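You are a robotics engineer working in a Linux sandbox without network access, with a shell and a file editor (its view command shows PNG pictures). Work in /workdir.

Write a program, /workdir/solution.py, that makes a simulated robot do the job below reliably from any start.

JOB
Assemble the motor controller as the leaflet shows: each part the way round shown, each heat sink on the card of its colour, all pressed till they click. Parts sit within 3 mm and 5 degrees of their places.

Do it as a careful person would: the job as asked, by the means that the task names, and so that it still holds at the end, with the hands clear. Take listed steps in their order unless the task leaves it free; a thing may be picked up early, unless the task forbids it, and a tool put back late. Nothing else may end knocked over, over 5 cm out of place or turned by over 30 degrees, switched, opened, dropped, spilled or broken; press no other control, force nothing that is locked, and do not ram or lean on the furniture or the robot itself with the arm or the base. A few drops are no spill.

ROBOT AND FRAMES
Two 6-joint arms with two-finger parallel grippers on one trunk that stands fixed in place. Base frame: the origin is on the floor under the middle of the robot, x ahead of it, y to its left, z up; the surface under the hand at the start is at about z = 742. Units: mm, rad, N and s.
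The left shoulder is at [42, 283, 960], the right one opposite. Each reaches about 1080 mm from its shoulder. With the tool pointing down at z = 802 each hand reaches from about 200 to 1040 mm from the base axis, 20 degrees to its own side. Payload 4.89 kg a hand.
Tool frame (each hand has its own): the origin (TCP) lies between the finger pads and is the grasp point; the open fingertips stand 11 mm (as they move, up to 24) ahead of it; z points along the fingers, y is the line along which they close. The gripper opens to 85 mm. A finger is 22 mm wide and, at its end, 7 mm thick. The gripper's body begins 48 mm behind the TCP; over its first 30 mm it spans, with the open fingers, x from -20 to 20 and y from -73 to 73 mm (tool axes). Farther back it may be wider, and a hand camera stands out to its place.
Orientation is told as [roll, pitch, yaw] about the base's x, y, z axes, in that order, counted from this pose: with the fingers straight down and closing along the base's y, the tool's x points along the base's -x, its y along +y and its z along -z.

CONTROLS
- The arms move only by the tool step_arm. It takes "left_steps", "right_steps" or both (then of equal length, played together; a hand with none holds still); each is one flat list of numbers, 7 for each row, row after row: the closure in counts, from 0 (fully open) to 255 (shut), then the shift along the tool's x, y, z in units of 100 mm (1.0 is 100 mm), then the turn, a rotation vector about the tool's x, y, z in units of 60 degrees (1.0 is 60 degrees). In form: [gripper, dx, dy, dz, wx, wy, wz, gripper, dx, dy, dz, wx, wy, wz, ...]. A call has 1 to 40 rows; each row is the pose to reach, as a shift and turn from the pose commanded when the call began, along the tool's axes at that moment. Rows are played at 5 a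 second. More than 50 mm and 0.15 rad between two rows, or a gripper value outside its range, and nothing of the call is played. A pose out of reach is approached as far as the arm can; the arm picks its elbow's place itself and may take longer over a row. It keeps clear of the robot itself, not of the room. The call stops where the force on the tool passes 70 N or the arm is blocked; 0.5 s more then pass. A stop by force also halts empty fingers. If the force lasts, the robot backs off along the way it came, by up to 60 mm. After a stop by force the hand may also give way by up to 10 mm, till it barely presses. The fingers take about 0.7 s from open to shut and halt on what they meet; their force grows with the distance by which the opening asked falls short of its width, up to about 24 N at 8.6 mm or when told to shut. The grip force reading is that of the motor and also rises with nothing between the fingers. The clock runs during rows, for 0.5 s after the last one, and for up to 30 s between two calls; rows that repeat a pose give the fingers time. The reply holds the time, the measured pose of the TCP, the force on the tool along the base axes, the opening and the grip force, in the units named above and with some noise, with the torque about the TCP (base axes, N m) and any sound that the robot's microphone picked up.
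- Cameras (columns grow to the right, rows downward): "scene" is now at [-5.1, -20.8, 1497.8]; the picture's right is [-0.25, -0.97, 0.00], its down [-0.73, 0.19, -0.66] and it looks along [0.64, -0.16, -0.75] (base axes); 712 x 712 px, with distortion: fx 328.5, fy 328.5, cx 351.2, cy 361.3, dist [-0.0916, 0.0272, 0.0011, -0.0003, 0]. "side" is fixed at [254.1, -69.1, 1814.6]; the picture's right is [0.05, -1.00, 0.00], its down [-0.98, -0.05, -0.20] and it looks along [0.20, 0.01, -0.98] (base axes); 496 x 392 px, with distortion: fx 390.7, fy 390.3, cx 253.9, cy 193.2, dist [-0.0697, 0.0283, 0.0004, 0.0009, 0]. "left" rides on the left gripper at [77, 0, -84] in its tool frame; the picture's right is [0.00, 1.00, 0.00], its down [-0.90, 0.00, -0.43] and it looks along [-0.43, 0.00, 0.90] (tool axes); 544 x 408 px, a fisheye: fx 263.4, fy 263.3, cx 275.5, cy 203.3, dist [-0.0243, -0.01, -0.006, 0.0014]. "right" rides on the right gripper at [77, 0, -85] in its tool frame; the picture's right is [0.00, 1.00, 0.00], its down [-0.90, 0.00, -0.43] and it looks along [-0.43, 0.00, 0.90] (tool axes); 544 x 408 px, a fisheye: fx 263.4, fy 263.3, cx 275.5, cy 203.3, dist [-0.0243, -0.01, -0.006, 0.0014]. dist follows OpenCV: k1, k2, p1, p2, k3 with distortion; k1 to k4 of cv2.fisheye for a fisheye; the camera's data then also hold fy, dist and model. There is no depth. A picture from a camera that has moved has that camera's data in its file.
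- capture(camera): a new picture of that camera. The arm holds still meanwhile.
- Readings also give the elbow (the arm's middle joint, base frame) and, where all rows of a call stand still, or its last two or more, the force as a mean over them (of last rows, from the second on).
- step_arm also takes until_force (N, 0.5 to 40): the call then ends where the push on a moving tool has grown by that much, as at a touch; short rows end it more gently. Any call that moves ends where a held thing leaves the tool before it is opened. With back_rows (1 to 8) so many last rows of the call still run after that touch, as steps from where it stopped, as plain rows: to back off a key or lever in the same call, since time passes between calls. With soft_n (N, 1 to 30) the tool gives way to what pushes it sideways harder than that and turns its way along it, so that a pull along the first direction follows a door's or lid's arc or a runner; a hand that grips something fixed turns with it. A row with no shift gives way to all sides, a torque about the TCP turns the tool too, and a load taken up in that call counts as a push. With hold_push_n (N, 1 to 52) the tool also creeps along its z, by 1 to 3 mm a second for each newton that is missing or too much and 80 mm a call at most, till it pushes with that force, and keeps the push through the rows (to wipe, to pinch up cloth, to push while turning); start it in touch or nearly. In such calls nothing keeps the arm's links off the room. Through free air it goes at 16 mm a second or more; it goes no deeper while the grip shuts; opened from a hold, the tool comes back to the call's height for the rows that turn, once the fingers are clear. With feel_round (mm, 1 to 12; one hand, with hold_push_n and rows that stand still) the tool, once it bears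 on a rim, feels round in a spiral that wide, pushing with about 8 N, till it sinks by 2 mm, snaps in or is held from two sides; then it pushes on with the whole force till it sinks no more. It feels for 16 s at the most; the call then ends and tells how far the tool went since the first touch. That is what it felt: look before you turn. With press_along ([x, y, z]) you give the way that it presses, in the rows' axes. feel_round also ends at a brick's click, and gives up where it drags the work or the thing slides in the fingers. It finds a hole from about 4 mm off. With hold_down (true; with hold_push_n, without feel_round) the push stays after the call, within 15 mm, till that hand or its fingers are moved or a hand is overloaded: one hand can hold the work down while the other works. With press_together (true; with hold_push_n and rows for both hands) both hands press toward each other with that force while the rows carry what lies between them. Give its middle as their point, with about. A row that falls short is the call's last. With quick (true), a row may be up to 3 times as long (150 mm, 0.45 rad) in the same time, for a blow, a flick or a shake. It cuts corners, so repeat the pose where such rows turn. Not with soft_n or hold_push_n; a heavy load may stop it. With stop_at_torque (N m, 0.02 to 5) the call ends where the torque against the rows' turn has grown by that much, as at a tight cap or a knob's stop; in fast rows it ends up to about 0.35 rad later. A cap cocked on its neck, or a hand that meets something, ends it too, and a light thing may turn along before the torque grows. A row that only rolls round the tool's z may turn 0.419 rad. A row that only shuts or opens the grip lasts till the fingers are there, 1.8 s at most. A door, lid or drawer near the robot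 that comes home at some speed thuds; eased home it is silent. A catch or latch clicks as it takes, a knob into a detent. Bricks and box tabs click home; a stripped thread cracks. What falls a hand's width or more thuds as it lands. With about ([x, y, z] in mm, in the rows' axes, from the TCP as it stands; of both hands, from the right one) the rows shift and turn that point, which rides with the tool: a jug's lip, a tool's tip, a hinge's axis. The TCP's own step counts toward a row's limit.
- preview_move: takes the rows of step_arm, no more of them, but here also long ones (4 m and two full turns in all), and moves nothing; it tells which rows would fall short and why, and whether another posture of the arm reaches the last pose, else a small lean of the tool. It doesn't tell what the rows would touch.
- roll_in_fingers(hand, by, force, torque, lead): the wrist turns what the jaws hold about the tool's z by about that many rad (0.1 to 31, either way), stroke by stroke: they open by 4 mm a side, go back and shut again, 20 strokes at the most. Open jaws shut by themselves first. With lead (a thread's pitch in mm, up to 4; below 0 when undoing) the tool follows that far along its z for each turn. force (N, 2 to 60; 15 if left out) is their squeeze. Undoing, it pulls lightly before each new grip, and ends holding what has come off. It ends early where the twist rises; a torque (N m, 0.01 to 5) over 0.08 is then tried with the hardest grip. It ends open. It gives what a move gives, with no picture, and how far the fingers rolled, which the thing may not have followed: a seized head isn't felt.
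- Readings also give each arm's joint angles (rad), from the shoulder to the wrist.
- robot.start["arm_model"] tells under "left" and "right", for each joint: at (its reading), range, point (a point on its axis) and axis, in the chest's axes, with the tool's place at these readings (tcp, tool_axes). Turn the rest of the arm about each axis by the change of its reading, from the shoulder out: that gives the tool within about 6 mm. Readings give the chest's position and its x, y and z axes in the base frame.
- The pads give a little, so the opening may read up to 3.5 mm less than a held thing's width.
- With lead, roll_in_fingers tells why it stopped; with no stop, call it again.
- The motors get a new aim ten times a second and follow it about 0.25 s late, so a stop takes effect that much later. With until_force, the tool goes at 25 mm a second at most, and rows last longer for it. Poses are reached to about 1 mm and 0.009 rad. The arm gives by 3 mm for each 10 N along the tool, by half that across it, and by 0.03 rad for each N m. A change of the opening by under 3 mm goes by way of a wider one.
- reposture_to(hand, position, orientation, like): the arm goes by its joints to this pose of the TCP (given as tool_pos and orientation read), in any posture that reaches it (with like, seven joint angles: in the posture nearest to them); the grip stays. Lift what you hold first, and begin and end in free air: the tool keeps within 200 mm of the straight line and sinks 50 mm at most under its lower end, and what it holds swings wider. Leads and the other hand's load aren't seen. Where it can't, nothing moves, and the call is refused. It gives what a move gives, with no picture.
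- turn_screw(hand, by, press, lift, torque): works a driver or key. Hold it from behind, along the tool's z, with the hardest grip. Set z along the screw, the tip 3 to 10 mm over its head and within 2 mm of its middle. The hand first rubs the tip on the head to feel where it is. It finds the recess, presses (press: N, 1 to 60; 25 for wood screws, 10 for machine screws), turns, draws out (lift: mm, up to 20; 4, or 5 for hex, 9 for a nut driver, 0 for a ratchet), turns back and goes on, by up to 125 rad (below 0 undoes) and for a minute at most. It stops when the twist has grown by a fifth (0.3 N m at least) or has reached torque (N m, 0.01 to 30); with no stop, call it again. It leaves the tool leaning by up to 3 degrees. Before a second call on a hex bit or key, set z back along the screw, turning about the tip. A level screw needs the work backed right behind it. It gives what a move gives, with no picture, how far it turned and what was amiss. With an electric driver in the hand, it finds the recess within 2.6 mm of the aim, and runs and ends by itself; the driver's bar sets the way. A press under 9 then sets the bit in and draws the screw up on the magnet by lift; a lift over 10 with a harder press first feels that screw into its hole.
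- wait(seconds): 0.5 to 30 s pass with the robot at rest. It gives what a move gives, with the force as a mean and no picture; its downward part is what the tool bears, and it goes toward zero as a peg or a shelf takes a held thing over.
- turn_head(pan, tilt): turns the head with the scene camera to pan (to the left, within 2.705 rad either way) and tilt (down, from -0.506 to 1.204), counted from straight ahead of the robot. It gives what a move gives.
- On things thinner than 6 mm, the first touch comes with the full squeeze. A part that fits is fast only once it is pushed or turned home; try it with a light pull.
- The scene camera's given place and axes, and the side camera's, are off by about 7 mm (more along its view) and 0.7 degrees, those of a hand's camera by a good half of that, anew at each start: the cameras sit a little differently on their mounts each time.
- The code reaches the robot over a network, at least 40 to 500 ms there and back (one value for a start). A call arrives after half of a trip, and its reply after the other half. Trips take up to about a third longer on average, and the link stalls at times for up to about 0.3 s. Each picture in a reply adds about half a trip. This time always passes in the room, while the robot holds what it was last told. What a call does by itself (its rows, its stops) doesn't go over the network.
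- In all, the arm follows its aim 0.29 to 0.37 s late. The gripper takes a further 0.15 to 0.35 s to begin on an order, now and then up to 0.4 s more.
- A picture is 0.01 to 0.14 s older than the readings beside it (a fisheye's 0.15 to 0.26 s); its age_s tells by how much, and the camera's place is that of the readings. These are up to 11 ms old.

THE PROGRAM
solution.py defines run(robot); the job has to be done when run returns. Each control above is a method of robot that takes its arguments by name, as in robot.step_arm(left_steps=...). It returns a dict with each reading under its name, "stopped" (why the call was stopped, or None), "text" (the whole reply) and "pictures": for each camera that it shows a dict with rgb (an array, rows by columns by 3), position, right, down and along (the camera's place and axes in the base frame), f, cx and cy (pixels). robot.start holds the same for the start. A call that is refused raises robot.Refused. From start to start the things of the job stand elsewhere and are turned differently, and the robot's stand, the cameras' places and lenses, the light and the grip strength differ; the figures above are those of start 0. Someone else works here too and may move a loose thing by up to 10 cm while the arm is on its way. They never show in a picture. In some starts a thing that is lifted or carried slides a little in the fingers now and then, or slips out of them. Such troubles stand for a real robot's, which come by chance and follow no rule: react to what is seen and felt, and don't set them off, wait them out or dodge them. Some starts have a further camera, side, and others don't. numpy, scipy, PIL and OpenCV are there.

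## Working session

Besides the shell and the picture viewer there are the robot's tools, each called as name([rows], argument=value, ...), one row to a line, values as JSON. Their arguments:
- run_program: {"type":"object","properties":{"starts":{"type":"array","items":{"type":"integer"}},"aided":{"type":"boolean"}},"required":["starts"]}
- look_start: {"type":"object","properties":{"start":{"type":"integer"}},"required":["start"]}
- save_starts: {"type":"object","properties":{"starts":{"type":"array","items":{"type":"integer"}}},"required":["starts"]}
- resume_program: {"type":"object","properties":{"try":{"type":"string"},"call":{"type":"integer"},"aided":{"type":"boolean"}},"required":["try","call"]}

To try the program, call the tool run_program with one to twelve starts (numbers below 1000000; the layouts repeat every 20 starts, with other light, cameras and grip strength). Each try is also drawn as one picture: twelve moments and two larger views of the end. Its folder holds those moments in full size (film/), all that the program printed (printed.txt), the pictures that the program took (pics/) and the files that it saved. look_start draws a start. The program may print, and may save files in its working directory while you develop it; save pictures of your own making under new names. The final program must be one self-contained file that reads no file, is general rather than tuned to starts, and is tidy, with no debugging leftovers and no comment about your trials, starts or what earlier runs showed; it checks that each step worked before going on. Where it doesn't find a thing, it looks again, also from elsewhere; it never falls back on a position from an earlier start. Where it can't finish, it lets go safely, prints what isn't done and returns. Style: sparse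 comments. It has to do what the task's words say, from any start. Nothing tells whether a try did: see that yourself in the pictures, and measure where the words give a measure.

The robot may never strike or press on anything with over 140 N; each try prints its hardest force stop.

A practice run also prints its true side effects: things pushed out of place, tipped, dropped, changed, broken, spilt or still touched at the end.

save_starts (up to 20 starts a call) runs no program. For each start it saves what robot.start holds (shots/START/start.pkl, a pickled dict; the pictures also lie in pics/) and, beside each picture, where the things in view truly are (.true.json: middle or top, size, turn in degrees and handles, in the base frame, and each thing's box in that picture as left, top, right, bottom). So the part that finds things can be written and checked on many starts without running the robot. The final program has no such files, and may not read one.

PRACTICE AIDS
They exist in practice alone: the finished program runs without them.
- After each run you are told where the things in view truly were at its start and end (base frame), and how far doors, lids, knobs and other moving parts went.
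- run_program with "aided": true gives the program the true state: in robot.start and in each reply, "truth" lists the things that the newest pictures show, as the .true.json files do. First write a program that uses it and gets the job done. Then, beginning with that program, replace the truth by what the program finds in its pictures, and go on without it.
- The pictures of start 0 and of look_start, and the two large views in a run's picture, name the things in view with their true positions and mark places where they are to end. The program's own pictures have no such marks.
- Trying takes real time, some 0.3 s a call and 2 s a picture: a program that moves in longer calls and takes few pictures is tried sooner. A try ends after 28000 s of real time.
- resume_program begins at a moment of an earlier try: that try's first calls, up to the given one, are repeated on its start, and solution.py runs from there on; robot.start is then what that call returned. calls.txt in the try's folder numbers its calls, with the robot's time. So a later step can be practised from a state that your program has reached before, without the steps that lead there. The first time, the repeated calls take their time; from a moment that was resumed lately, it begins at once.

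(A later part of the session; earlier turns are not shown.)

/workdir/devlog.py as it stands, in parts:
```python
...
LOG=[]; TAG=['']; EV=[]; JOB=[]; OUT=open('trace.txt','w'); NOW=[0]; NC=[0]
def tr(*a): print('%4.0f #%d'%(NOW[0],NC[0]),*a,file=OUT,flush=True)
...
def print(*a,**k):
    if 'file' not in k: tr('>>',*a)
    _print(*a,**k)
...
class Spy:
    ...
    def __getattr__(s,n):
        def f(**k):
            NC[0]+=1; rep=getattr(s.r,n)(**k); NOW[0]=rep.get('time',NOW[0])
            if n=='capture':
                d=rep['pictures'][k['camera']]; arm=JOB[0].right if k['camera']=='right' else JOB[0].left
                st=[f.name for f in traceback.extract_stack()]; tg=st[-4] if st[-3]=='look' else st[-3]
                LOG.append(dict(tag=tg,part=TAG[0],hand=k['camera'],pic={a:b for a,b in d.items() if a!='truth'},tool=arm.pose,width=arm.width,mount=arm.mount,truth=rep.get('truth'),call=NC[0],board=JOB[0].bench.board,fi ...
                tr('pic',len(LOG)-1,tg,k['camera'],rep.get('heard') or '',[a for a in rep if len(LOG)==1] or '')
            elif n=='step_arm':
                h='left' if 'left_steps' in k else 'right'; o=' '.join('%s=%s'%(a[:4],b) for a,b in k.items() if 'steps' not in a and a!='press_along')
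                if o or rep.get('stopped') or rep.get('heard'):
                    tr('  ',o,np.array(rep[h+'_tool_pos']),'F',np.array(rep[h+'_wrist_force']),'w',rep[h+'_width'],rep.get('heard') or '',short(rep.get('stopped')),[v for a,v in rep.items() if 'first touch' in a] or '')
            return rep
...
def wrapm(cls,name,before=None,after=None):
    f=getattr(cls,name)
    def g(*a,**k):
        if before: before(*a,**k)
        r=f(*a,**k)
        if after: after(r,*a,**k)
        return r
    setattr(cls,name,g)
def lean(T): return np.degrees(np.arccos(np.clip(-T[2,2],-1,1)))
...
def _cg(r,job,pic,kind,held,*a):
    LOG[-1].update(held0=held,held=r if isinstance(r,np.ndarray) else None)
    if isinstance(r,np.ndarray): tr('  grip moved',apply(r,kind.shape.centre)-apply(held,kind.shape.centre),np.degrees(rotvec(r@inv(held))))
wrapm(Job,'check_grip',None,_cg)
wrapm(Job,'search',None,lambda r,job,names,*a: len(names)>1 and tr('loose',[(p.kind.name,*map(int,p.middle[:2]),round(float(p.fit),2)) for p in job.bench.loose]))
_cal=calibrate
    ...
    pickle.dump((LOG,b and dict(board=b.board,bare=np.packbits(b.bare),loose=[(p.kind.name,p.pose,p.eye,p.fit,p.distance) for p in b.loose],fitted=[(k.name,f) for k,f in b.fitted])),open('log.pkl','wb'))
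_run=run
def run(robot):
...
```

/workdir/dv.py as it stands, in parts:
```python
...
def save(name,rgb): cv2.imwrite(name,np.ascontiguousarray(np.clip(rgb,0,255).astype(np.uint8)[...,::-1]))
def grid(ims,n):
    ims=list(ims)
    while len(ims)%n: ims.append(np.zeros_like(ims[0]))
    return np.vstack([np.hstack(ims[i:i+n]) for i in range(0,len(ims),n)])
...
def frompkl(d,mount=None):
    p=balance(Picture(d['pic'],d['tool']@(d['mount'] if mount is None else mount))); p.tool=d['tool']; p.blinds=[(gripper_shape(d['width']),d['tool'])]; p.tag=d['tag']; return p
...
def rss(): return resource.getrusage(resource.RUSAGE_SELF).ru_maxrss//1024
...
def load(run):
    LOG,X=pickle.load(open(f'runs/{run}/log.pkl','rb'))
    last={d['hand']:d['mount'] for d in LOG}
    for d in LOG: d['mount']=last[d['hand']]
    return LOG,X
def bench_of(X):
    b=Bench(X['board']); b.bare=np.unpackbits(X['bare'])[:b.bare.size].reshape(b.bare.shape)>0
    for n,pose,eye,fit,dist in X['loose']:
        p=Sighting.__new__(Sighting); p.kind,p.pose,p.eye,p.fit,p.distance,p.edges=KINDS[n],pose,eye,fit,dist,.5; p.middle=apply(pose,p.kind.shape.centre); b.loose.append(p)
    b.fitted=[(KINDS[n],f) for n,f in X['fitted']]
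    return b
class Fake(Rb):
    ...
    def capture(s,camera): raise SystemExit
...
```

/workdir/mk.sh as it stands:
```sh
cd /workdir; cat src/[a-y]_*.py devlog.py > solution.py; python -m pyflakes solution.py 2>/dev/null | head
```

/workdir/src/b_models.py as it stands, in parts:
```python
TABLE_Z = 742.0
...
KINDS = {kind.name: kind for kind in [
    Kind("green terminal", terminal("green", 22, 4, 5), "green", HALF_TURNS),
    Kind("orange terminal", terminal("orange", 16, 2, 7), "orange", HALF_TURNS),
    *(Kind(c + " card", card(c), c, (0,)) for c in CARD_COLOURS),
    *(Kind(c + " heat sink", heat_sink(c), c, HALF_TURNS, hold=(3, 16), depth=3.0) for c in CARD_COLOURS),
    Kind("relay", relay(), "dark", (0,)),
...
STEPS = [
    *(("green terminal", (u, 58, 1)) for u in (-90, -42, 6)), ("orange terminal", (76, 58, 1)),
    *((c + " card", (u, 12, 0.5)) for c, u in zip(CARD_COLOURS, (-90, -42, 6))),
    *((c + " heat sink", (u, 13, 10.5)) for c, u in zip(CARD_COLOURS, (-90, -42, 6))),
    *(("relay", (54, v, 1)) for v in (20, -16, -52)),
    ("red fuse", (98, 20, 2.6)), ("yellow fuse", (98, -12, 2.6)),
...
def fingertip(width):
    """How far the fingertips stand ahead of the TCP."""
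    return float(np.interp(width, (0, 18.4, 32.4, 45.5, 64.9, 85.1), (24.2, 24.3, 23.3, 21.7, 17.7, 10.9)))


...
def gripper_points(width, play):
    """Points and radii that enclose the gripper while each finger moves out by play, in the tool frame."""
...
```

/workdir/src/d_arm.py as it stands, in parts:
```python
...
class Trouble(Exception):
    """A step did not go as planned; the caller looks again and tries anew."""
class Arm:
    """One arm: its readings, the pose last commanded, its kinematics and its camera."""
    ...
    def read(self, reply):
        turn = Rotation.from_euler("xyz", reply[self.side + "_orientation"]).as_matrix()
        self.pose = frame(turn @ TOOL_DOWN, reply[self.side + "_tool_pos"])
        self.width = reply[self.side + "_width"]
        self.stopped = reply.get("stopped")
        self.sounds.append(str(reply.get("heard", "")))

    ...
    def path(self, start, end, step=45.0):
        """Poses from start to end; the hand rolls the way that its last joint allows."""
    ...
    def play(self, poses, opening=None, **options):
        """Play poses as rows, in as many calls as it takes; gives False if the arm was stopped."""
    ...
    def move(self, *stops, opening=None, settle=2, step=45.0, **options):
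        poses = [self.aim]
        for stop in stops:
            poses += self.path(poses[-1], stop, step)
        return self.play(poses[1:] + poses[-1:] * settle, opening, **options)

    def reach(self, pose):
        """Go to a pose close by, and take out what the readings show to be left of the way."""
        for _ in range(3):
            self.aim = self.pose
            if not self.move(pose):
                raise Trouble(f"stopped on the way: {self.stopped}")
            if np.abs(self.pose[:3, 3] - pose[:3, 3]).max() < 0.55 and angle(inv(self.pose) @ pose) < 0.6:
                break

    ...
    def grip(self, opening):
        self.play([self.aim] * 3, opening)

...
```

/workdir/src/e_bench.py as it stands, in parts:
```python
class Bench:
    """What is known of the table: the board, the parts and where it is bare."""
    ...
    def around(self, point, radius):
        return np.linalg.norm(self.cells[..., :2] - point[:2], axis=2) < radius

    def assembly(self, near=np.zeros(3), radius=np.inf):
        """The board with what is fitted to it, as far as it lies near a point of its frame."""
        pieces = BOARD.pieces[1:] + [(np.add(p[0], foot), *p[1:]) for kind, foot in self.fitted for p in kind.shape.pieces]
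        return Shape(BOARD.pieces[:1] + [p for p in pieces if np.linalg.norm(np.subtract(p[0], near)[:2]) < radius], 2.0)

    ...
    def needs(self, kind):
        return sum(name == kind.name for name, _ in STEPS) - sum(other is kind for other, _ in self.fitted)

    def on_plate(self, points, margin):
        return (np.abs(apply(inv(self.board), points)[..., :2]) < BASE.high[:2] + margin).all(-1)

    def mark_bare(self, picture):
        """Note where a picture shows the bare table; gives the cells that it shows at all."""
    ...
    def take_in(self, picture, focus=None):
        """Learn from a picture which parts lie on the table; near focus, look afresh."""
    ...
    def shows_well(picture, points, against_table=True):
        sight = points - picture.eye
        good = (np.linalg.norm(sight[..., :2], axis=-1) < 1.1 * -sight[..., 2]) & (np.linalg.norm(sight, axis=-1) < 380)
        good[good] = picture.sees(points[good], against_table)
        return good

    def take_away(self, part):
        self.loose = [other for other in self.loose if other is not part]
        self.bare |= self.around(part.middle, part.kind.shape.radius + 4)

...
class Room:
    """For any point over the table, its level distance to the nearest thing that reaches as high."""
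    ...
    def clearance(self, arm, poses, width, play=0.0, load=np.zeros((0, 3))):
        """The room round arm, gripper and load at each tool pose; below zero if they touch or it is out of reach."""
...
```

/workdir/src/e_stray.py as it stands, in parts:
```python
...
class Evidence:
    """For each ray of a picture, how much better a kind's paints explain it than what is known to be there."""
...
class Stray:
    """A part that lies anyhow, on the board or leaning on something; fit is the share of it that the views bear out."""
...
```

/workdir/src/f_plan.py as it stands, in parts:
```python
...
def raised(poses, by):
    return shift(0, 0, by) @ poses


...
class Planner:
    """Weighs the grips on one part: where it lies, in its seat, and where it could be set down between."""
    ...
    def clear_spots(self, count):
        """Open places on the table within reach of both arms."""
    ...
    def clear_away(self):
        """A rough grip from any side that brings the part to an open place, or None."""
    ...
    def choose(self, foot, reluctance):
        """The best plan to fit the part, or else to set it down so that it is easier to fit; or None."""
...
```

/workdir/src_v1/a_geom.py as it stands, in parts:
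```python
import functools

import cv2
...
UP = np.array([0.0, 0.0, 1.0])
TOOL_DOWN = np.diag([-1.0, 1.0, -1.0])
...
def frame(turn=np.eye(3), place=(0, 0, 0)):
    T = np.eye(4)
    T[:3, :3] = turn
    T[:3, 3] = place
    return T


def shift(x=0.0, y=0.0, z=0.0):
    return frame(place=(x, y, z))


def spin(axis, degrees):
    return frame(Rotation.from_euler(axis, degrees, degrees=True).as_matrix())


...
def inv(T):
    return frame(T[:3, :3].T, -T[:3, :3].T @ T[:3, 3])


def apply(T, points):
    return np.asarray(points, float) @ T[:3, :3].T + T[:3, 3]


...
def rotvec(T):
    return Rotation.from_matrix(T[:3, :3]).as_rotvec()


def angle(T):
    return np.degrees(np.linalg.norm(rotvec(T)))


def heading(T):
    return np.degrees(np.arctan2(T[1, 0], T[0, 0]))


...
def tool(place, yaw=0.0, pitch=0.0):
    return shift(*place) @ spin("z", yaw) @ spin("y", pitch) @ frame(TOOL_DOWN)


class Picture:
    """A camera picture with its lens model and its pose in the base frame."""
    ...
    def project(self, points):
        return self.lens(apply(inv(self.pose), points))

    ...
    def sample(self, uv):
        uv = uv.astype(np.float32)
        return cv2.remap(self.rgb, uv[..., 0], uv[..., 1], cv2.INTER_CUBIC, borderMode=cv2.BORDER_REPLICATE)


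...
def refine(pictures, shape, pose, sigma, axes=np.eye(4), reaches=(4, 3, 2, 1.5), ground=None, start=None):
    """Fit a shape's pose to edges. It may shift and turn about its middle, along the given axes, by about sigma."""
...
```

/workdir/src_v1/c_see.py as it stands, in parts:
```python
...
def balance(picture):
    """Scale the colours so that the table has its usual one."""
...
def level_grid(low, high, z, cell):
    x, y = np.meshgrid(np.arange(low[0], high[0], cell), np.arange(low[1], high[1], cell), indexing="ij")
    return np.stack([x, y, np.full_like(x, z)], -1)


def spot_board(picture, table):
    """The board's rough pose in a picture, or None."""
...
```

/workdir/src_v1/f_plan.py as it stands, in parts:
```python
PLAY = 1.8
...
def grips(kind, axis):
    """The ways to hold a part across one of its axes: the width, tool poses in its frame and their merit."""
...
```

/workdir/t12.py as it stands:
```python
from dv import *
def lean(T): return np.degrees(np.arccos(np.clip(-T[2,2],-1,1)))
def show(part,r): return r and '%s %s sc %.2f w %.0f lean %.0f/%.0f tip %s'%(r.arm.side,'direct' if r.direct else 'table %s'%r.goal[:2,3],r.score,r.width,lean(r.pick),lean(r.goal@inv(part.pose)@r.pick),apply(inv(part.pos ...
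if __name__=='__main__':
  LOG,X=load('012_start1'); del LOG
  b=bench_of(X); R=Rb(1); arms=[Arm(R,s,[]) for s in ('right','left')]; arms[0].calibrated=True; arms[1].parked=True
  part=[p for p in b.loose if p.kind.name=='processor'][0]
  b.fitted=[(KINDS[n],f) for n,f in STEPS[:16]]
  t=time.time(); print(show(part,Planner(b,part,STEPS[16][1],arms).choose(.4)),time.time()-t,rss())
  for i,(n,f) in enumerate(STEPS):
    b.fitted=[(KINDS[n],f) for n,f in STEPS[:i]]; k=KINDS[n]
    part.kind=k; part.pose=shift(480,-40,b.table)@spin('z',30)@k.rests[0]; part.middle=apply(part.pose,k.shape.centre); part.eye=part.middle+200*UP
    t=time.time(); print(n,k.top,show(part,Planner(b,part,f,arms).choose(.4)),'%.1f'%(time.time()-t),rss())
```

```bash
cd /workdir && cat > src/g_job.py <<'E'


SURVEY_STANCES = [(yaw, pitch, 150) for yaw in range(0, 360, 45) for pitch in (5, 30)]
NEAR_STANCES = [(yaw, pitch, 105) for yaw in range(0, 360, 45) for pitch in (0, 25)]
CALIBRATION_STANCES = [(0, 38, 115), (90, 25, 140), (70, -10, 105), (0, 0, 100), (-60, 40, 95), (-90, 5, 140)]
PARKING = {"left": tool((400, 430, 1100)), "right": tool((400, -360, 1170))}
CARRY_HEIGHT = 64.0


class Lookout:
    """Moves the hands about the table and keeps track of what lies where."""

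    def __init__(self, robot):
        self.robot, self.sounds, self.bench = robot, [], None
        self.right, self.left = self.arms = [Arm(robot, side, self.sounds) for side in ("right", "left")]
        self.eyes, self.doubts = [], []

    def travel(self, arm, room, goal, load=np.zeros((0, 3)), opening=None):
        """Go up, across and down to a tool pose, clear of all that is known."""
        width = arm.width if opening is None else opening
        points = np.vstack([gripper_points(width, 0)[0], load])

        def above(pose, extra):
            return raised(pose, max(room.table + CARRY_HEIGHT + extra - apply(pose, points)[:, 2].min(), 0))

        def tightest(stops):
            poses = [pose for a, b in zip(stops, stops[1:]) for pose in arm.path(a, b, 12)]
            return room.clearance(arm, np.array(stops[:1] + poses), width, 0, load).min()

        routes = []
        for extra in (0, 50, 130):
            start, end = above(arm.aim, extra), above(goal, extra)
            hub = shift(*(0.25 * (start[:3, 3] + end[:3, 3]) + (220, 0.2 * arm.base[1], 0.5 * end[2, 3] + 20)))
            turned = [hub @ frame(pose[:3, :3]) for pose in (start, end)]
            routes += [[start, end], [start, hub @ tool((0, 0, 0), heading(start @ frame(TOOL_DOWN))), end], [start, *turned, end]]
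        limit = min(4, *(tightest([stop]) - 1 for stop in (above(arm.aim, 0), above(goal, 0))))
        route = next((stops for stops in routes if tightest(stops) >= limit), None) or max(routes, key=tightest)
        if tightest(route) < limit - 6:
            raise Trouble("no clear way")
        if route[0][2, 3] > arm.aim[2, 3] + 1:
            arm.go(route[0], settle=1)
        arm.go(*route[1:], opening=opening)
        if route[-1][2, 3] > goal[2, 3] + 0.5:
            arm.go(goal)

    def park(self, arm):
        if not arm.parked:
            self.travel(arm, Room(self.bench), PARKING[arm.side])
        arm.parked = True

    def use(self, arm):
        """Make way for an arm, and see to it that its camera's place is known."""
        self.park(self.left if arm is self.right else self.right)
        arm.parked = False
        if not arm.calibrated:
            self.calibrate(arm)

    def best_view(self, arm, room, interest, stances):
        """The reachable view that shows most of what is of interest, and how much that is."""
        interest = cv2.resize(np.float32(interest), None, fx=0.1, fy=0.1, interpolation=cv2.INTER_AREA)
        places = self.bench.cells[5::10, 5::10] + room.table * UP
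        nearby = level_grid((-400, -400), (401, 401), 0, 20.0)
        best = 0, None
        for yaw, pitch, height in stances:
            view = tool((0, 0, height), yaw, pitch)
            picture = arm.view(arm.first_view[0], view, 30)
            shown = cv2.erode(np.uint8(Bench.shows_well(picture, nearby)), np.ones((3, 3), np.uint8))
            shown = shown * np.exp(1 - np.linalg.norm(nearby - picture.eye, axis=2) / 300)
            gain = cv2.filter2D(interest, -1, np.float32(shown), borderType=cv2.BORDER_CONSTANT)
            gain *= (1 + 0.1 * view[:3, 0] @ arm.aim[:3, 0]) / (1 + np.linalg.norm(places - arm.aim[:3, 3], axis=2) / 3000)
            for eye in self.eyes:
                gain *= 1 - 0.6 * np.exp(-((places + picture.eye - eye) ** 2).sum(2) / 70 ** 2)
            better = gain > best[0] + 0.01
            poses = np.tile(view, (better.sum(), 1, 1))
            poses[:, :3, 3] += places[better]
            gain = gain[better] * (room.clearance(arm, poses, 30) > 8)
            if gain.max(initial=0) > best[0]:
                best = gain.max(), poses[gain.argmax()]
        return best

    def overviews(self):
        for arm in self.arms:
            yield arm.picture()
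        for pan in (-0.3, 0.1, -0.7):
            self.robot.turn_head(pan=pan, tilt=0.85)
            yield balance(Picture(self.robot.capture(camera="scene")["pictures"]["scene"]))

    def find_board(self):
        boards = (spot_board(picture, TABLE_Z) for picture in self.overviews())
        board = next((board for board in boards if board is not None), None)
        if board is None:
            raise Trouble("the board is not in sight")
        self.bench = Bench(board)
        for arm in self.arms:
            self.bench.mark_bare(balance(arm.view(*arm.first_view)))
        self.use(self.right)

    def calibrate(self, arm):
        """Look at the board from all sides, to find where exactly it and the arm's camera are."""
        bench, pictures, room = self.bench, [], Room(self.bench)
        for yaw, pitch, height in CALIBRATION_STANCES:
            stances = [(yaw + turn, pitch, height) for turn in (0, -20, 20)]
            gain, view = self.best_view(arm, room, bench.on_plate(bench.cells, -9), stances)
            if gain > 15:
                self.travel(arm, room, view, opening=30)
                pictures.append(arm.picture())
                self.eyes.append(pictures[-1].eye)
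        if len(pictures) < 3:
            raise Trouble(f"the {arm.side} hand cannot see enough of the board")
        known = any(other.calibrated for other in self.arms)
        sigma = (0.2, 0.2, 0.2, 1e-3, 1e-3, 1e-3) if known else (10, 10, 2, 1e-3, 1e-3, 0.05)
        board, mount, quality = calibrate(pictures, bench.board, arm.mount, sigma)
        if quality < 0.5:
            raise Trouble("the pictures of the board do not agree")
        arm.mount, arm.calibrated = mount, True
        if not known:
            self.bench = Bench(board)
            self.bench.mark_bare(balance(arm.view(*arm.first_view)))
        for picture in pictures:
            self.bench.take_in(picture)

    def look(self, arm, focus=None):
        picture = arm.picture()
        self.eyes.append(picture.eye)
        self.bench.take_in(picture, focus)
        return picture

    def explore(self, arm, interest, stances, least, focus=None):
        """Take one more look at what is of interest; gives the picture, or None if no view is worth it."""
        room = Room(self.bench)
        gain, view = self.best_view(arm, room, interest, stances)
        if gain < least:
            return None
        self.use(arm)
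        self.travel(arm, room, view, opening=30)
        return self.look(arm, focus)

    def look_about(self, arm, place):
        self.bench.searched &= ~self.bench.around(place, 150)
        self.explore(arm, self.bench.around(place, 70), NEAR_STANCES, 0.1, place)

    def candidates(self, kind):
        def trust(part):
            doubts = sum(np.linalg.norm(part.middle - place) < 15 for place in self.doubts)
            return part.fit - max(np.linalg.norm(part.middle - self.bench.board[:3, 3]) - 420, 0) / 600 - 0.12 * doubts

        return sorted((part for part in self.bench.loose if part.kind is kind and trust(part) > 0.5), key=trust, reverse=True)

    def search(self, wanted):
        """Look over the table until so many parts of each kind are in sight or no new view is left."""
        bench = self.bench
        area = bench.around(bench.board[:3, 3], 480) & (cv2.dilate(np.uint8(bench.bare), np.ones((101, 101), np.uint8)) > 0)
        for arm in self.arms:
            for _ in range(14):
                if all(sum(part.fit > 0.6 for part in self.candidates(kind)) >= count for kind, count in wanted.items()):
                    return
                if not self.explore(arm, area & ~bench.searched, SURVEY_STANCES, 10):
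                    break

    def suspects(self, kind, area, looks):
        """Look over an area for anything of a kind's size and colours; gives the likeliest places."""
        bench = self.bench
        cells = bench.cells[::2, ::2][area[::2, ::2]]
        points = np.concatenate([cells + (bench.table + height) * UP for height in (5, 15, 28, 40)])
        heat, views, shown = np.zeros(len(points)), np.full(len(points), 0.5), np.zeros(area.shape)
        for _ in range(looks):
            picture = self.explore(self.right, area * 0.25 ** shown, SURVEY_STANCES, 5)
            if not picture:
                break
            shown += bench.shows_well(picture, bench.cells + bench.table * UP, False)
            seen = bench.shows_well(picture, points, False)
            below = np.append(picture.eye[:2], bench.table + 20)
            heat[seen] += Evidence(picture, bench, kind, below, 280, 1.2).heat(points[seen])
            views += seen
        heat, places = heat / views, []
        while heat.max() > 0.15 and len(places) < 3:
            places.append(points[heat.argmax()])
            heat[np.linalg.norm(points - places[-1], axis=1) < 35] = 0
        return places

    def examine(self, kind, place):
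        """Look at a place from three sides; gives the part that lies there, or None."""
        bench, room, views, eyes = self.bench, Room(self.bench), [], [place + 180 * UP]
        poses = np.array([tool(place, yaw, pitch) @ shift(0, 0, -85) for yaw in range(0, 360, 20) for pitch in (-12, 5, 25)])
        arm = max(self.arms, key=lambda arm: min((room.clearance(arm, poses, 70) > 5).sum(), 12))
        poses = poses[room.clearance(arm, poses, 70) > 5]
        if len(poses) < 3:
            return None
        self.use(arm)
        for _ in range(3):
            pose = max(poses, key=lambda pose: np.linalg.norm(eyes - (pose @ arm.mount)[:3, 3], axis=1).min())
            self.travel(arm, room, pose, opening=70)
            picture = arm.picture()
            bench.mark_bare(picture)
            views.append(Evidence(picture, bench, kind, place, 60, 0.8))
            eyes = eyes[len(views) == 1:] + [picture.eye]
        points = np.concatenate([level_grid(place - 24, place + 24, bench.table + height, 2.0) for height in range(3, 55, 3)])
        points = points.reshape(-1, 3)
        part = Stray(views, points[np.prod([0.1 + view.heat(points) for view in views], 0).argmax()])
        return part if part.fit > 0.3 else None


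class Job(Lookout):
    """Takes the parts one by one and fits them."""

    def __init__(self, robot):
        super().__init__(robot)
        self.effort = 0

    def hunt(self, kind, area, looks):
        """Look for a part that lies anyhow, and move it to an open place on the table."""
        bench, known = self.bench, len(self.candidates(kind))
        places = self.suspects(kind, area, looks)
        if len(self.candidates(kind)) > known:
            return
        bench.loose = [part for part in bench.loose if part.fit > 0.8 or part.certain or part in self.candidates(kind)]
        for part in filter(None, (self.examine(kind, place) for place in places)):
            planner = Planner(bench, part, self.arms)
            if plan := planner.clear_away():
                self.use(plan.arm)
                return self.set_down(plan.arm, planner.room, kind, self.pick(part, plan, planner.room), plan.goal)

    def locate(self, kind):
        """The parts of a kind that are in sight; while one is missing, the search gets ever wider."""
        bench = self.bench
        wanted = bench.needs(kind) if kind in bench.upset else 1
        self.search({kind: wanted})
        while len(self.candidates(kind)) < wanted and self.effort < 4:
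            self.effort += 1
            if self.effort in (1, 3):
                self.hunt(kind, bench.on_plate(bench.cells, 25), 3)
            elif self.effort == 2:
                bench.upset.add(kind)
                bench.searched[:], self.doubts = False, []
            else:
                table = cv2.morphologyEx(np.uint8(bench.bare), cv2.MORPH_CLOSE, np.ones((35, 35), np.uint8)) > 0
                self.hunt(kind, table & bench.around(bench.board[:3, 3], 400), 10)
            self.search({kind: wanted})
        if not self.candidates(kind):
            raise Trouble(f"no {kind.name} is in sight")
        return self.candidates(kind)

    def plan_for(self, part, foot, reluctance):
        planner = Planner(self.bench, part, self.arms)
        return planner.choose(foot, reluctance), planner.room

    def approach(self, kind, foot, reluctance):
        """Find a part and a grip on it, and hover over it with a close look taken; gives the part, plan and room."""
        bench = self.bench
        for part in self.locate(kind):
            plan, room = self.plan_for(part, foot, reluctance)
            if plan:
                break
        else:
            part = self.candidates(kind)[0]
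            unknown = bench.around(part.middle, 170) & ~bench.bare | bench.around(part.middle, 40)
            any(self.explore(arm, unknown, NEAR_STANCES + SURVEY_STANCES, 0.5, part.middle) for arm in self.arms)
            self.doubts.append(part.middle)
            raise Trouble(f"no room to grip the {kind.name}")
        for _ in range(4):
            arm = plan.arm
            self.use(arm)
            views = [view for view in plan.looks if room.clearance(arm, view[None], plan.width, 8)[0] > 2
                     and all(np.linalg.norm((view @ arm.mount)[:3, 3] - eye) > 12 for eye in self.eyes)]
            if views:
                self.travel(arm, room, views[0], opening=max(plan.width + 16, 45))
                self.look(arm, part.middle)
            else:
                self.look_about(arm, part.middle)
            near = [other for other in self.candidates(kind) if np.linalg.norm(other.middle - part.middle) < 120]
            if not any(other.certain for other in near):
                self.doubts.append(part.middle)
            if not near:
                raise Trouble(f"the {kind.name} is not where it was seen")
            part = min(near, key=lambda other: np.linalg.norm(other.middle - part.middle))
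            plan, room = self.plan_for(part, foot, reluctance)
            if not plan:
                raise Trouble(f"no room to grip the {kind.name}")
            if plan.arm is arm and part.certain and np.array_equal(part.eye, self.eyes[-1]):
                return part, plan, room
        raise Trouble(f"no clear look at the {kind.name}")

    def pick(self, part, plan, room):
        """Grip the part; gives its pose in the tool frame."""
        arm, kind, rough = plan.arm, part.kind, plan.grips.rough
        spare = room.clearance(arm, plan.pick[None], plan.width, PLAY)[0]
        self.travel(arm, room, raised(plan.pick, 36), opening=plan.width + 2 * (PLAY + min(spare - 1, 4.5)))
        arm.reach(raised(plan.pick, 36))
        arm.aim, self.effort, self.eyes = arm.pose, 0, []
        if arm.move(plan.pick, until_force=5):
            arm.reach(plan.pick, until_force=5) if abs(arm.pose[2, 3] - plan.pick[2, 3]) > 1 else None
        elif arm.pose[2, 3] > plan.pick[2, 3] + (5 if rough else 1.5):
            arm.move(raised(arm.aim, 45))
            raise Trouble(f"a finger met something over the {kind.name}")
        arm.grip(0)
        self.bench.take_away(part)
        if not arm.holds or (abs(arm.width - plan.width + 1) > 2.5 and not rough):
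            arm.grip(arm.width + 8)
            arm.move(raised(arm.aim, 50))
            self.look_about(arm, part.middle)
            raise Trouble(f"the fingers missed the {kind.name}")
        held = inv(arm.pose) @ part.pose @ inv(plan.grips.square)
        return held if rough else squared(kind, held)

    def carry(self, arm, room, kind, held, goal):
        """Bring the held part to a pose."""
        self.travel(arm, room, goal @ inv(held), apply(held, kind.shape.corners))
        if not arm.holds:
            raise Trouble(f"the {kind.name} slipped out")

    def set_down(self, arm, room, kind, held, goal):
        self.carry(arm, room, kind, held, raised(goal, 14))
        arm.move(raised(goal, -8) @ inv(held), until_force=2, step=2.5, settle=0)
        place = apply(arm.pose @ held, kind.shape.centre)
        arm.grip(arm.width + 12)
        arm.move(raised(arm.aim, 55))
        self.look_about(arm, place)

    def check_grip(self, picture, kind, held):
        """The held part's pose in the tool frame as the picture shows it."""
        sigma = 1.5, 0.5, 0.8, 0.01, 0.04, 0.01
        pose, quality = refine([picture], kind.shape, picture.tool @ held, sigma, picture.tool)
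        self.quality = quality
        return inv(picture.tool) @ pose

    def insert(self, arm, room, kind, held, foot, goal):
        """Put the held part into its seat and let go of it."""
        bench = self.bench
        turn = min(kind.turns, key=lambda t: angle(inv(goal) @ bench.board @ spin("z", t)))
        place = shift(*foot) @ (frame(bench.board[:3, :3].T @ goal[:3, :3]) if kind.round else spin("z", turn))
        self.carry(arm, room, kind, held, raised(bench.board @ place, kind.depth + 10))
        for _ in range(3):
            picture = arm.picture()
            held = self.check_grip(picture, kind, held)
            picture.blinds.append((kind.shape, arm.pose @ held))
            sigma = 1.5, 1.5, 0.3, 0.002, 0.002, 0.004
            board, self.board_quality = refine([picture], bench.assembly(foot, 75), bench.board, sigma, reaches=(3, 2, 1.5))
            seated = board @ place @ inv(held)
            arm.reach(raised(seated, kind.depth + 3))
            arm.aim = arm.pose
            arm.move(raised(seated, -2), until_force=4, step=3, settle=0)
            for force in (14, 20):
                on_rim = arm.pose[2, 3] > seated[2, 3] + kind.depth - 2.5 and not self.clicked
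                feel = {"feel_round": 1.5 if kind.name == "processor" else 3} if on_rim else {}
                arm.play([arm.aim] * (3 if feel else 6), hold_push_n=force, press_along=list(map(float, -arm.aim[2, :3])), **feel)
                if self.clicked:
                    break
            if self.clicked or arm.pose[2, 3] < seated[2, 3] + 0.4 * kind.depth:
                arm.grip(arm.width + 2 * PLAY + 0.2)
                arm.move(raised(arm.aim, 30), settle=1)
                return
            arm.go(raised(seated, kind.depth + 10))
        raise Trouble(f"the {kind.name} does not go in")

    @property
    def clicked(self):
        text = " ".join(self.sounds)
        return text.rfind("snap") > text.rfind("pop")

    def press_home(self, arm, kind, foot):
        """Press on a part in its seat with the shut fingertips until it clicks."""
        room, top = Room(self.bench), self.bench.board @ shift(*foot) @ shift(0, 0, kind.top)
        poses = np.array([top @ tool((0, 0, fingertip(0)), yaw) for yaw in (0, 180)])
        pose = poses[(np.minimum(room.clearance(arm, poses, 0), 3) + poses[:, :3, 0] @ arm.aim[:3, 0]).argmax()]
        self.travel(arm, room, raised(pose, 14), opening=0)
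        arm.move(raised(pose, -3), until_force=6, step=3, settle=0)
        for force in (20, 35):
            arm.play([arm.aim] * 6, hold_push_n=force)
            if self.clicked:
                break
        arm.move(raised(arm.aim, 30), settle=1)
        if not self.clicked:
            raise Trouble(f"the {kind.name} does not click")

    def attempt(self, kind, foot, reluctance):
        """Fetch a part and click it into its seat, or bring it nearer to that; gives whether it is fitted."""
        part, plan, room = self.approach(kind, foot, reluctance)
        arm, held = plan.arm, self.pick(part, plan, room)
        self.sounds.clear()
        try:
            if not plan.direct:
                self.set_down(arm, room, kind, held, plan.goal)
                return False
            self.insert(arm, room, kind, held, foot, plan.goal)
            if not self.clicked:
                self.press_home(arm, kind, foot)
            return True
        except Trouble:
            self.bench.upset.add(kind)
            if arm.holds:
                spot = next(Planner(self.bench, part, [arm]).clear_spots(1))
                self.set_down(arm, room, kind, held, shift(*(spot[:2, 3] - part.middle[:2])) @ part.pose)
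            else:
                self.look_about(arm, arm.pose[:3, 3])
            raise

    def fit(self, kind, foot):
        self.effort, self.eyes, self.doubts, moves = 0, [], [], 0
        trouble = Trouble(f"the {kind.name} cannot be gripped the right way round")
        for _ in range(14):
            try:
                if self.attempt(kind, foot, 0.4 * (1 + moves)):
                    self.bench.fitted.append((kind, foot))
                    return
                moves += 1
            except Trouble as why:
                trouble = why
                self.let_go()
        raise trouble

    def let_go(self):
        """Lower whatever a hand still holds till it rests on something, and leave it there."""
        for arm in self.arms:
            if arm.holds:
                arm.move(raised(arm.aim, self.bench.table - arm.aim[2, 3]), until_force=3, step=4, settle=0)
                arm.grip(arm.width + 8)
                arm.move(raised(arm.aim, 60))

    def prepare(self):
        for tries_left in (2, 1, 0):
            try:
                if not self.right.calibrated:
                    self.find_board()
                return self.search({kind: self.bench.needs(kind) for kind in KINDS.values()})
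            except Trouble:
                if not tries_left and not self.right.calibrated:
                    raise

    def withdraw(self):
        for arm in self.arms if self.bench else ():
            with contextlib.suppress(Trouble):
                self.let_go()
                self.park(arm)


def squared(kind, held):
    """Where a part comes to lie in the tool frame once the pads have shut on it."""
    middle = (kind.hold_low + kind.hold_high) / 2
    across = max((s * held[:3, axis] for axis in (0, 1) for s in (-1, 1)), key=lambda v: v[1])
    turn = np.eye(3) if kind.round else Rotation.align_vectors([(0, 1, 0)], [across])[0].as_matrix()
    return frame(turn @ held[:3, :3], apply(held, middle) * (1, 0, 1)) @ shift(*-middle)


def run(robot):
    job, to_do = Job(robot), list(STEPS)
    try:
        job.prepare()
        while to_do:
            name, foot = to_do[0]
            job.fit(KINDS[name], foot)
            del to_do[0]
    except Trouble as why:
        print(f"Stopped: {why}. Not fitted: {', '.join(name for name, _ in to_do)}.")
    job.withdraw()
E
python - <<'E'
def sub(path, *pairs):
    s=open(path).read()
    for a,b in pairs:
        assert s.count(a)==1,(path,a,s.count(a))
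        s=s.replace(a,b)
    open(path,'w').write(s)
sub('/workdir/src/a_geom.py',("import functools\n","import contextlib\nimport functools\n"))
sub('/workdir/src/d_arm.py',('''    def reach(self, pose):''','''    def go(self, *stops, **options):
        if not self.move(*stops, **options):
            raise Trouble(f"stopped on the way: {self.stopped}")

    def reach(self, pose):'''),
('''            if not self.move(pose):
                raise Trouble(f"stopped on the way: {self.stopped}")
''','''            self.go(pose)
'''))
sub('/workdir/src/g_job.py',('''        arm.aim, self.effort, self.eyes = arm.pose, 0, []
        if arm.move(plan.pick, until_force=5):
            arm.reach(plan.pick, until_force=5) if abs(arm.pose[2, 3] - plan.pick[2, 3]) > 1 else None
        elif arm.pose[2, 3] > plan.pick[2, 3] + (5 if rough else 1.5):
''','''        self.effort, self.eyes = 0, []
        for _ in range(2):
            arm.aim = arm.pose
            if not arm.move(plan.pick, until_force=5) or arm.pose[2, 3] < plan.pick[2, 3] + 1:
                break
        if arm.stopped and arm.pose[2, 3] > plan.pick[2, 3] + (5 if rough else 1.5):
'''))
s=open('/workdir/devlog.py').read()
s=s.replace("st=[f.name for f in traceback.extract_stack()]; tg=st[-4] if st[-3]=='look' else st[-3]","st=[f.name for f in traceback.extract_stack() if f.name not in('g','look','explore','picture','f')]; tg=st[-1]")
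s=s.replace("d=rep['pictures'][k['camera']];","d=rep['pictures'][k['camera']]\n                if not JOB[0].bench: return rep\n               ")
s=s.replace("            NC[0]+=1; rep=","            if NOW[0]>CAP: raise RuntimeError('dev cap')\n            NC[0]+=1; rep=")
s=s.replace("LOG=[];","CAP=2300; LOG=[];")
s=s.replace("np.degrees(rotvec(r@inv(held))))","np.degrees(rotvec(r@inv(held))),'q %.2f'%job.quality)")
s=s.replace("wrapm(Job,'search',None,lambda r,job,names,*a: len(names)>1","wrapm(Job,'search',None,lambda r,job,names,*a: len(names)>1")
s=s.replace("_run=run","""wrapm(Job,'insert',None,lambda r,job,*a: tr('  board q %.2f'%job.board_quality))
wrapm(Job,'suspects',None,lambda r,job,kind,*a: tr('suspects',kind.name,r))
wrapm(Stray,'__init__',None,lambda r,p,views,near: (tr('stray',near,p.middle,p.pose[2,:3],'fit %.2f'%p.fit),LOG[-1].update(stray=p.pose)))
wrapm(Planner,'clear_away',None,lambda r,pl: tr('clear_away',r and '%s sc %.2f w %.0f lean %.0f tilt %.0f at %s to %s up %s'%(r.arm.side,r.score,r.width,lean(r.pick),angle(r.grips.square),r.pick[:3,3],r.goal[:2,3],r.goal[2,:3])))
wrapm(Job,'pick',None,lambda r,job,part,plan,*a: tr('  picked w',plan.arm.width))
_ti=Trouble.__init__
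def _tinit(s,m): print('TROUBLE',m[:100]) if 'right way round' not in m else None; _ti(s,m)
Trouble.__init__=_tinit
_run=run""")
open('/workdir/devlog.py','w').write(s)
E
sh mk.sh; grep -n "capture" -A4 devlog.py | cut -c1-200
```

```text
20:            if n=='capture':
21-                d=rep['pictures'][k['camera']]
22-                if not JOB[0].bench: return rep
23-                arm=JOB[0].right if k['camera']=='right' else JOB[0].left
24-                st=[f.name for f in traceback.extract_stack() if f.name not in('g','look','explore','picture','f')]; tg=st[-1]
```

```bash
cd /workdir && python - <<'E'
def sub(path, *pairs):
    s=open(path).read()
    for a,b in pairs:
        assert s.count(a)==1,(path,a,s.count(a))
        s=s.replace(a,b)
    open(path,'w').write(s)
sub('src/g_job.py',
('''        """Look at a place from three sides; gives the part that lies there, or None."""
        bench, room, views, eyes = self.bench, Room(self.bench), [], [place + 180 * UP]
''','''        """Look at a place from above and from three sides; gives the part that lies there, or None."""
        bench, room, views = self.bench, Room(self.bench), []
'''),
('''        if len(poses) < 3:
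            return None
        self.use(arm)
        for _ in range(3):
            pose = max(poses, key=lambda pose: np.linalg.norm(eyes - (pose @ arm.mount)[:3, 3], axis=1).min())
            self.travel(arm, room, pose, opening=70)
            picture = arm.picture()
            bench.mark_bare(picture)
            views.append(Evidence(picture, bench, kind, place, 60, 0.8))
            eyes = eyes[len(views) == 1:] + [picture.eye]
''','''        if len(poses) < 4:
            return None
        self.use(arm)
        eyes = (poses @ arm.mount)[:, :3, 3]
        novelty = eyes[:, 2] + 20 * poses[:, :3, 0] @ arm.aim[:3, 0]
        for _ in range(4):
            self.travel(arm, room, poses[novelty.argmax()], opening=70)
            picture = arm.picture()
            bench.mark_bare(picture)
            views.append(Evidence(picture, bench, kind, place, 60, 0.8))
            novelty = np.minimum(novelty, np.linalg.norm(eyes - picture.eye, axis=1))
'''),
('''                self.use(plan.arm)
                return self.set_down''','''                self.use(plan.arm)
                bench.upset.add(kind)
                return self.set_down'''))
E
sh mk.sh
cat > t17.py <<'E'
from dv import *
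# dry run of hunt code on stored pictures
LOG,X=load('013_start19'); b=bench_of(X)
P=[d for d in LOG if d['tag']!='insert' and d['hand']=='right' and 95<d['call']<600]
b.fitted=[(KINDS[n],f) for n,f in P[-1]['fitted']]
R=Fake(19,False); job=Job(R); job.bench=b; job.right.calibrated=True; job.right.mount=P[0]['mount']; job.left.parked=True
def picture(self=job.right):
    d=min(P,key=lambda d:np.linalg.norm((d['tool']@d['mount'])[:3,3]-(self.pose@self.mount)[:3,3])+100*(not Bench.shows_well(frompkl(d),np.array([[753.,-183,775]]),False)[0])); P.remove(d); print('pic',d['call'],self.pose[:3,3]); return frompkl(d)
job.right.picture=picture
k=KINDS['green terminal']; b.loose=[p for p in b.loose if p.kind is not k]
t=time.time(); S=job.suspects(k,b.on_plate(b.cells,25),3); print(S,time.time()-t,rss())
p=job.examine(k,S[0]); print(p and (p.middle,p.pose[2,:3],p.fit),time.time()-t)
from t12 import show
r=Planner(b,p,job.arms).clear_away(); print(show(p,r),time.time()-t,rss())
E
python t17.py
```

```text
Traceback (most recent call last):
  File "/workdir/t17.py", line 11, in <module>
    t=time.time(); S=job.suspects(k,b.on_plate(b.cells,25),3); print(S,time.time()-t,rss())
                     ~~~~~~~~~~~~^^^^^^^^^^^^^^^^^^^^^^^^^^^^
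  File "/workdir/src/g_job.py", line 167, in suspects
    picture = self.explore(self.right, area * 0.25 ** shown, SURVEY_STANCES, 5)
  File "/workdir/src/g_job.py", line 136, in explore
    return self.look(arm, focus)
           ~~~~~~~~~^^^^^^^^^^^^
  File "/workdir/src/g_job.py", line 123, in look
    picture = arm.picture()
  File "/workdir/t17.py", line 8, in picture
    d=min(P,key=lambda d:np.linalg.norm((d['tool']@d['mount'])[:3,3]-(self.pose@self.mount)[:3,3])+100*(not Bench.shows_well(frompkl(d),np.array([[753.,-183,775]]),False)[0])); P.remove(d); print('pic',d['call'],self.pose[:3,3]); return frompkl(d)
                                                                                                                                                                                 ~~~~~~~~^^^
ValueError: The truth value of an array with more than one element is ambiguous. Use a.any() or a.all()
```

```bash
cd /workdir && sed -i 's/P.remove(d);/P[:]=[e for e in P if e is not d];/' t17.py && python t17.py
```

```text
pic 211 [ 835.5  -159.5   892.25]
pic 219 [ 835.5  -259.5   892.25]
pic 118 [815.5  -39.5  892.25]
[array([ 665.5 , -285.5 ,  782.25])] 26.652487993240356 468
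pic 225 [ 701.42 -285.5   859.29]
pic 418 [ 662.43 -302.9   865.39]
pic 291 [ 648.89 -291.54  865.39]
pic 143 [ 682.11 -291.54  865.39]
None 35.651102781295776Traceback (most recent call last):
  File "/workdir/t17.py", line 14, in <module>
    r=Planner(b,p,job.arms).clear_away(); print(show(p,r),time.time()-t,rss())
      ~~~~~~~^^^^^^^^^^^^^^
  File "/workdir/src/f_plan.py", line 66, in __init__
    self.bench, self.part, self.kind, self.arms = bench, part, part.kind, arms
                                                               ^^^^^^^^^
AttributeError: 'NoneType' object has no attribute 'kind'
```

```bash
cd /workdir && cat > t18.py <<'E'
from dv import *
LOG,X=load('013_start19'); b=bench_of(X)
P=[d for d in LOG if d['tag']!='insert' and d['hand']=='right' and 95<d['call']<600]
print([(d['call'],len(d['fitted'])) for d in P][::10]); print(b.board[:3,3])
k=KINDS['green terminal']; b.loose=[p for p in b.loose if p.kind is not k]
ims=[]
for c in (211,219,118):
    d=[d for d in P if d['call']==c][0]; p=frompkl(d); b.fitted=[(KINDS[n],f) for n,f in d['fitted']]
    t=time.time(); E=Evidence(p,b,k,np.append(p.eye[:2],762),280,1.2); print(p.eye,time.time()-t)
    g=level_grid(b.board[:2,3]-(110,160),b.board[:2,3]+(110,160),772,.7)
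    h=E.heat(g); ims+=[p.sample(p.project(g))[::-1,::-1],(h*400)[::-1,::-1,None].repeat(3,2)]; print(h.max(),g.reshape(-1,3)[h.argmax()])
save('v.png',grid(ims,2))
E
python t18.py
```

```text
[(96, 0), (131, 1), (213, 2), (233, 2), (289, 2), (345, 2), (367, 2), (408, 2), (435, 2), (456, 2), (476, 2), (500, 2), (528, 2), (555, 2), (581, 2)]
[ 765.02 -149.97  763.85]
[ 767.93 -141.24  988.51] 1.6473495960235596
0.7076899 [ 748.82 -183.27  772.  ]
[ 762.37 -259.38  989.91] 1.5458805561065674
0.82324207 [ 750.22 -183.27  772.  ]
[741.28 -19.97 989.99] 2.124281167984009
0.79652727 [ 750.92 -191.67  772.  ]
```

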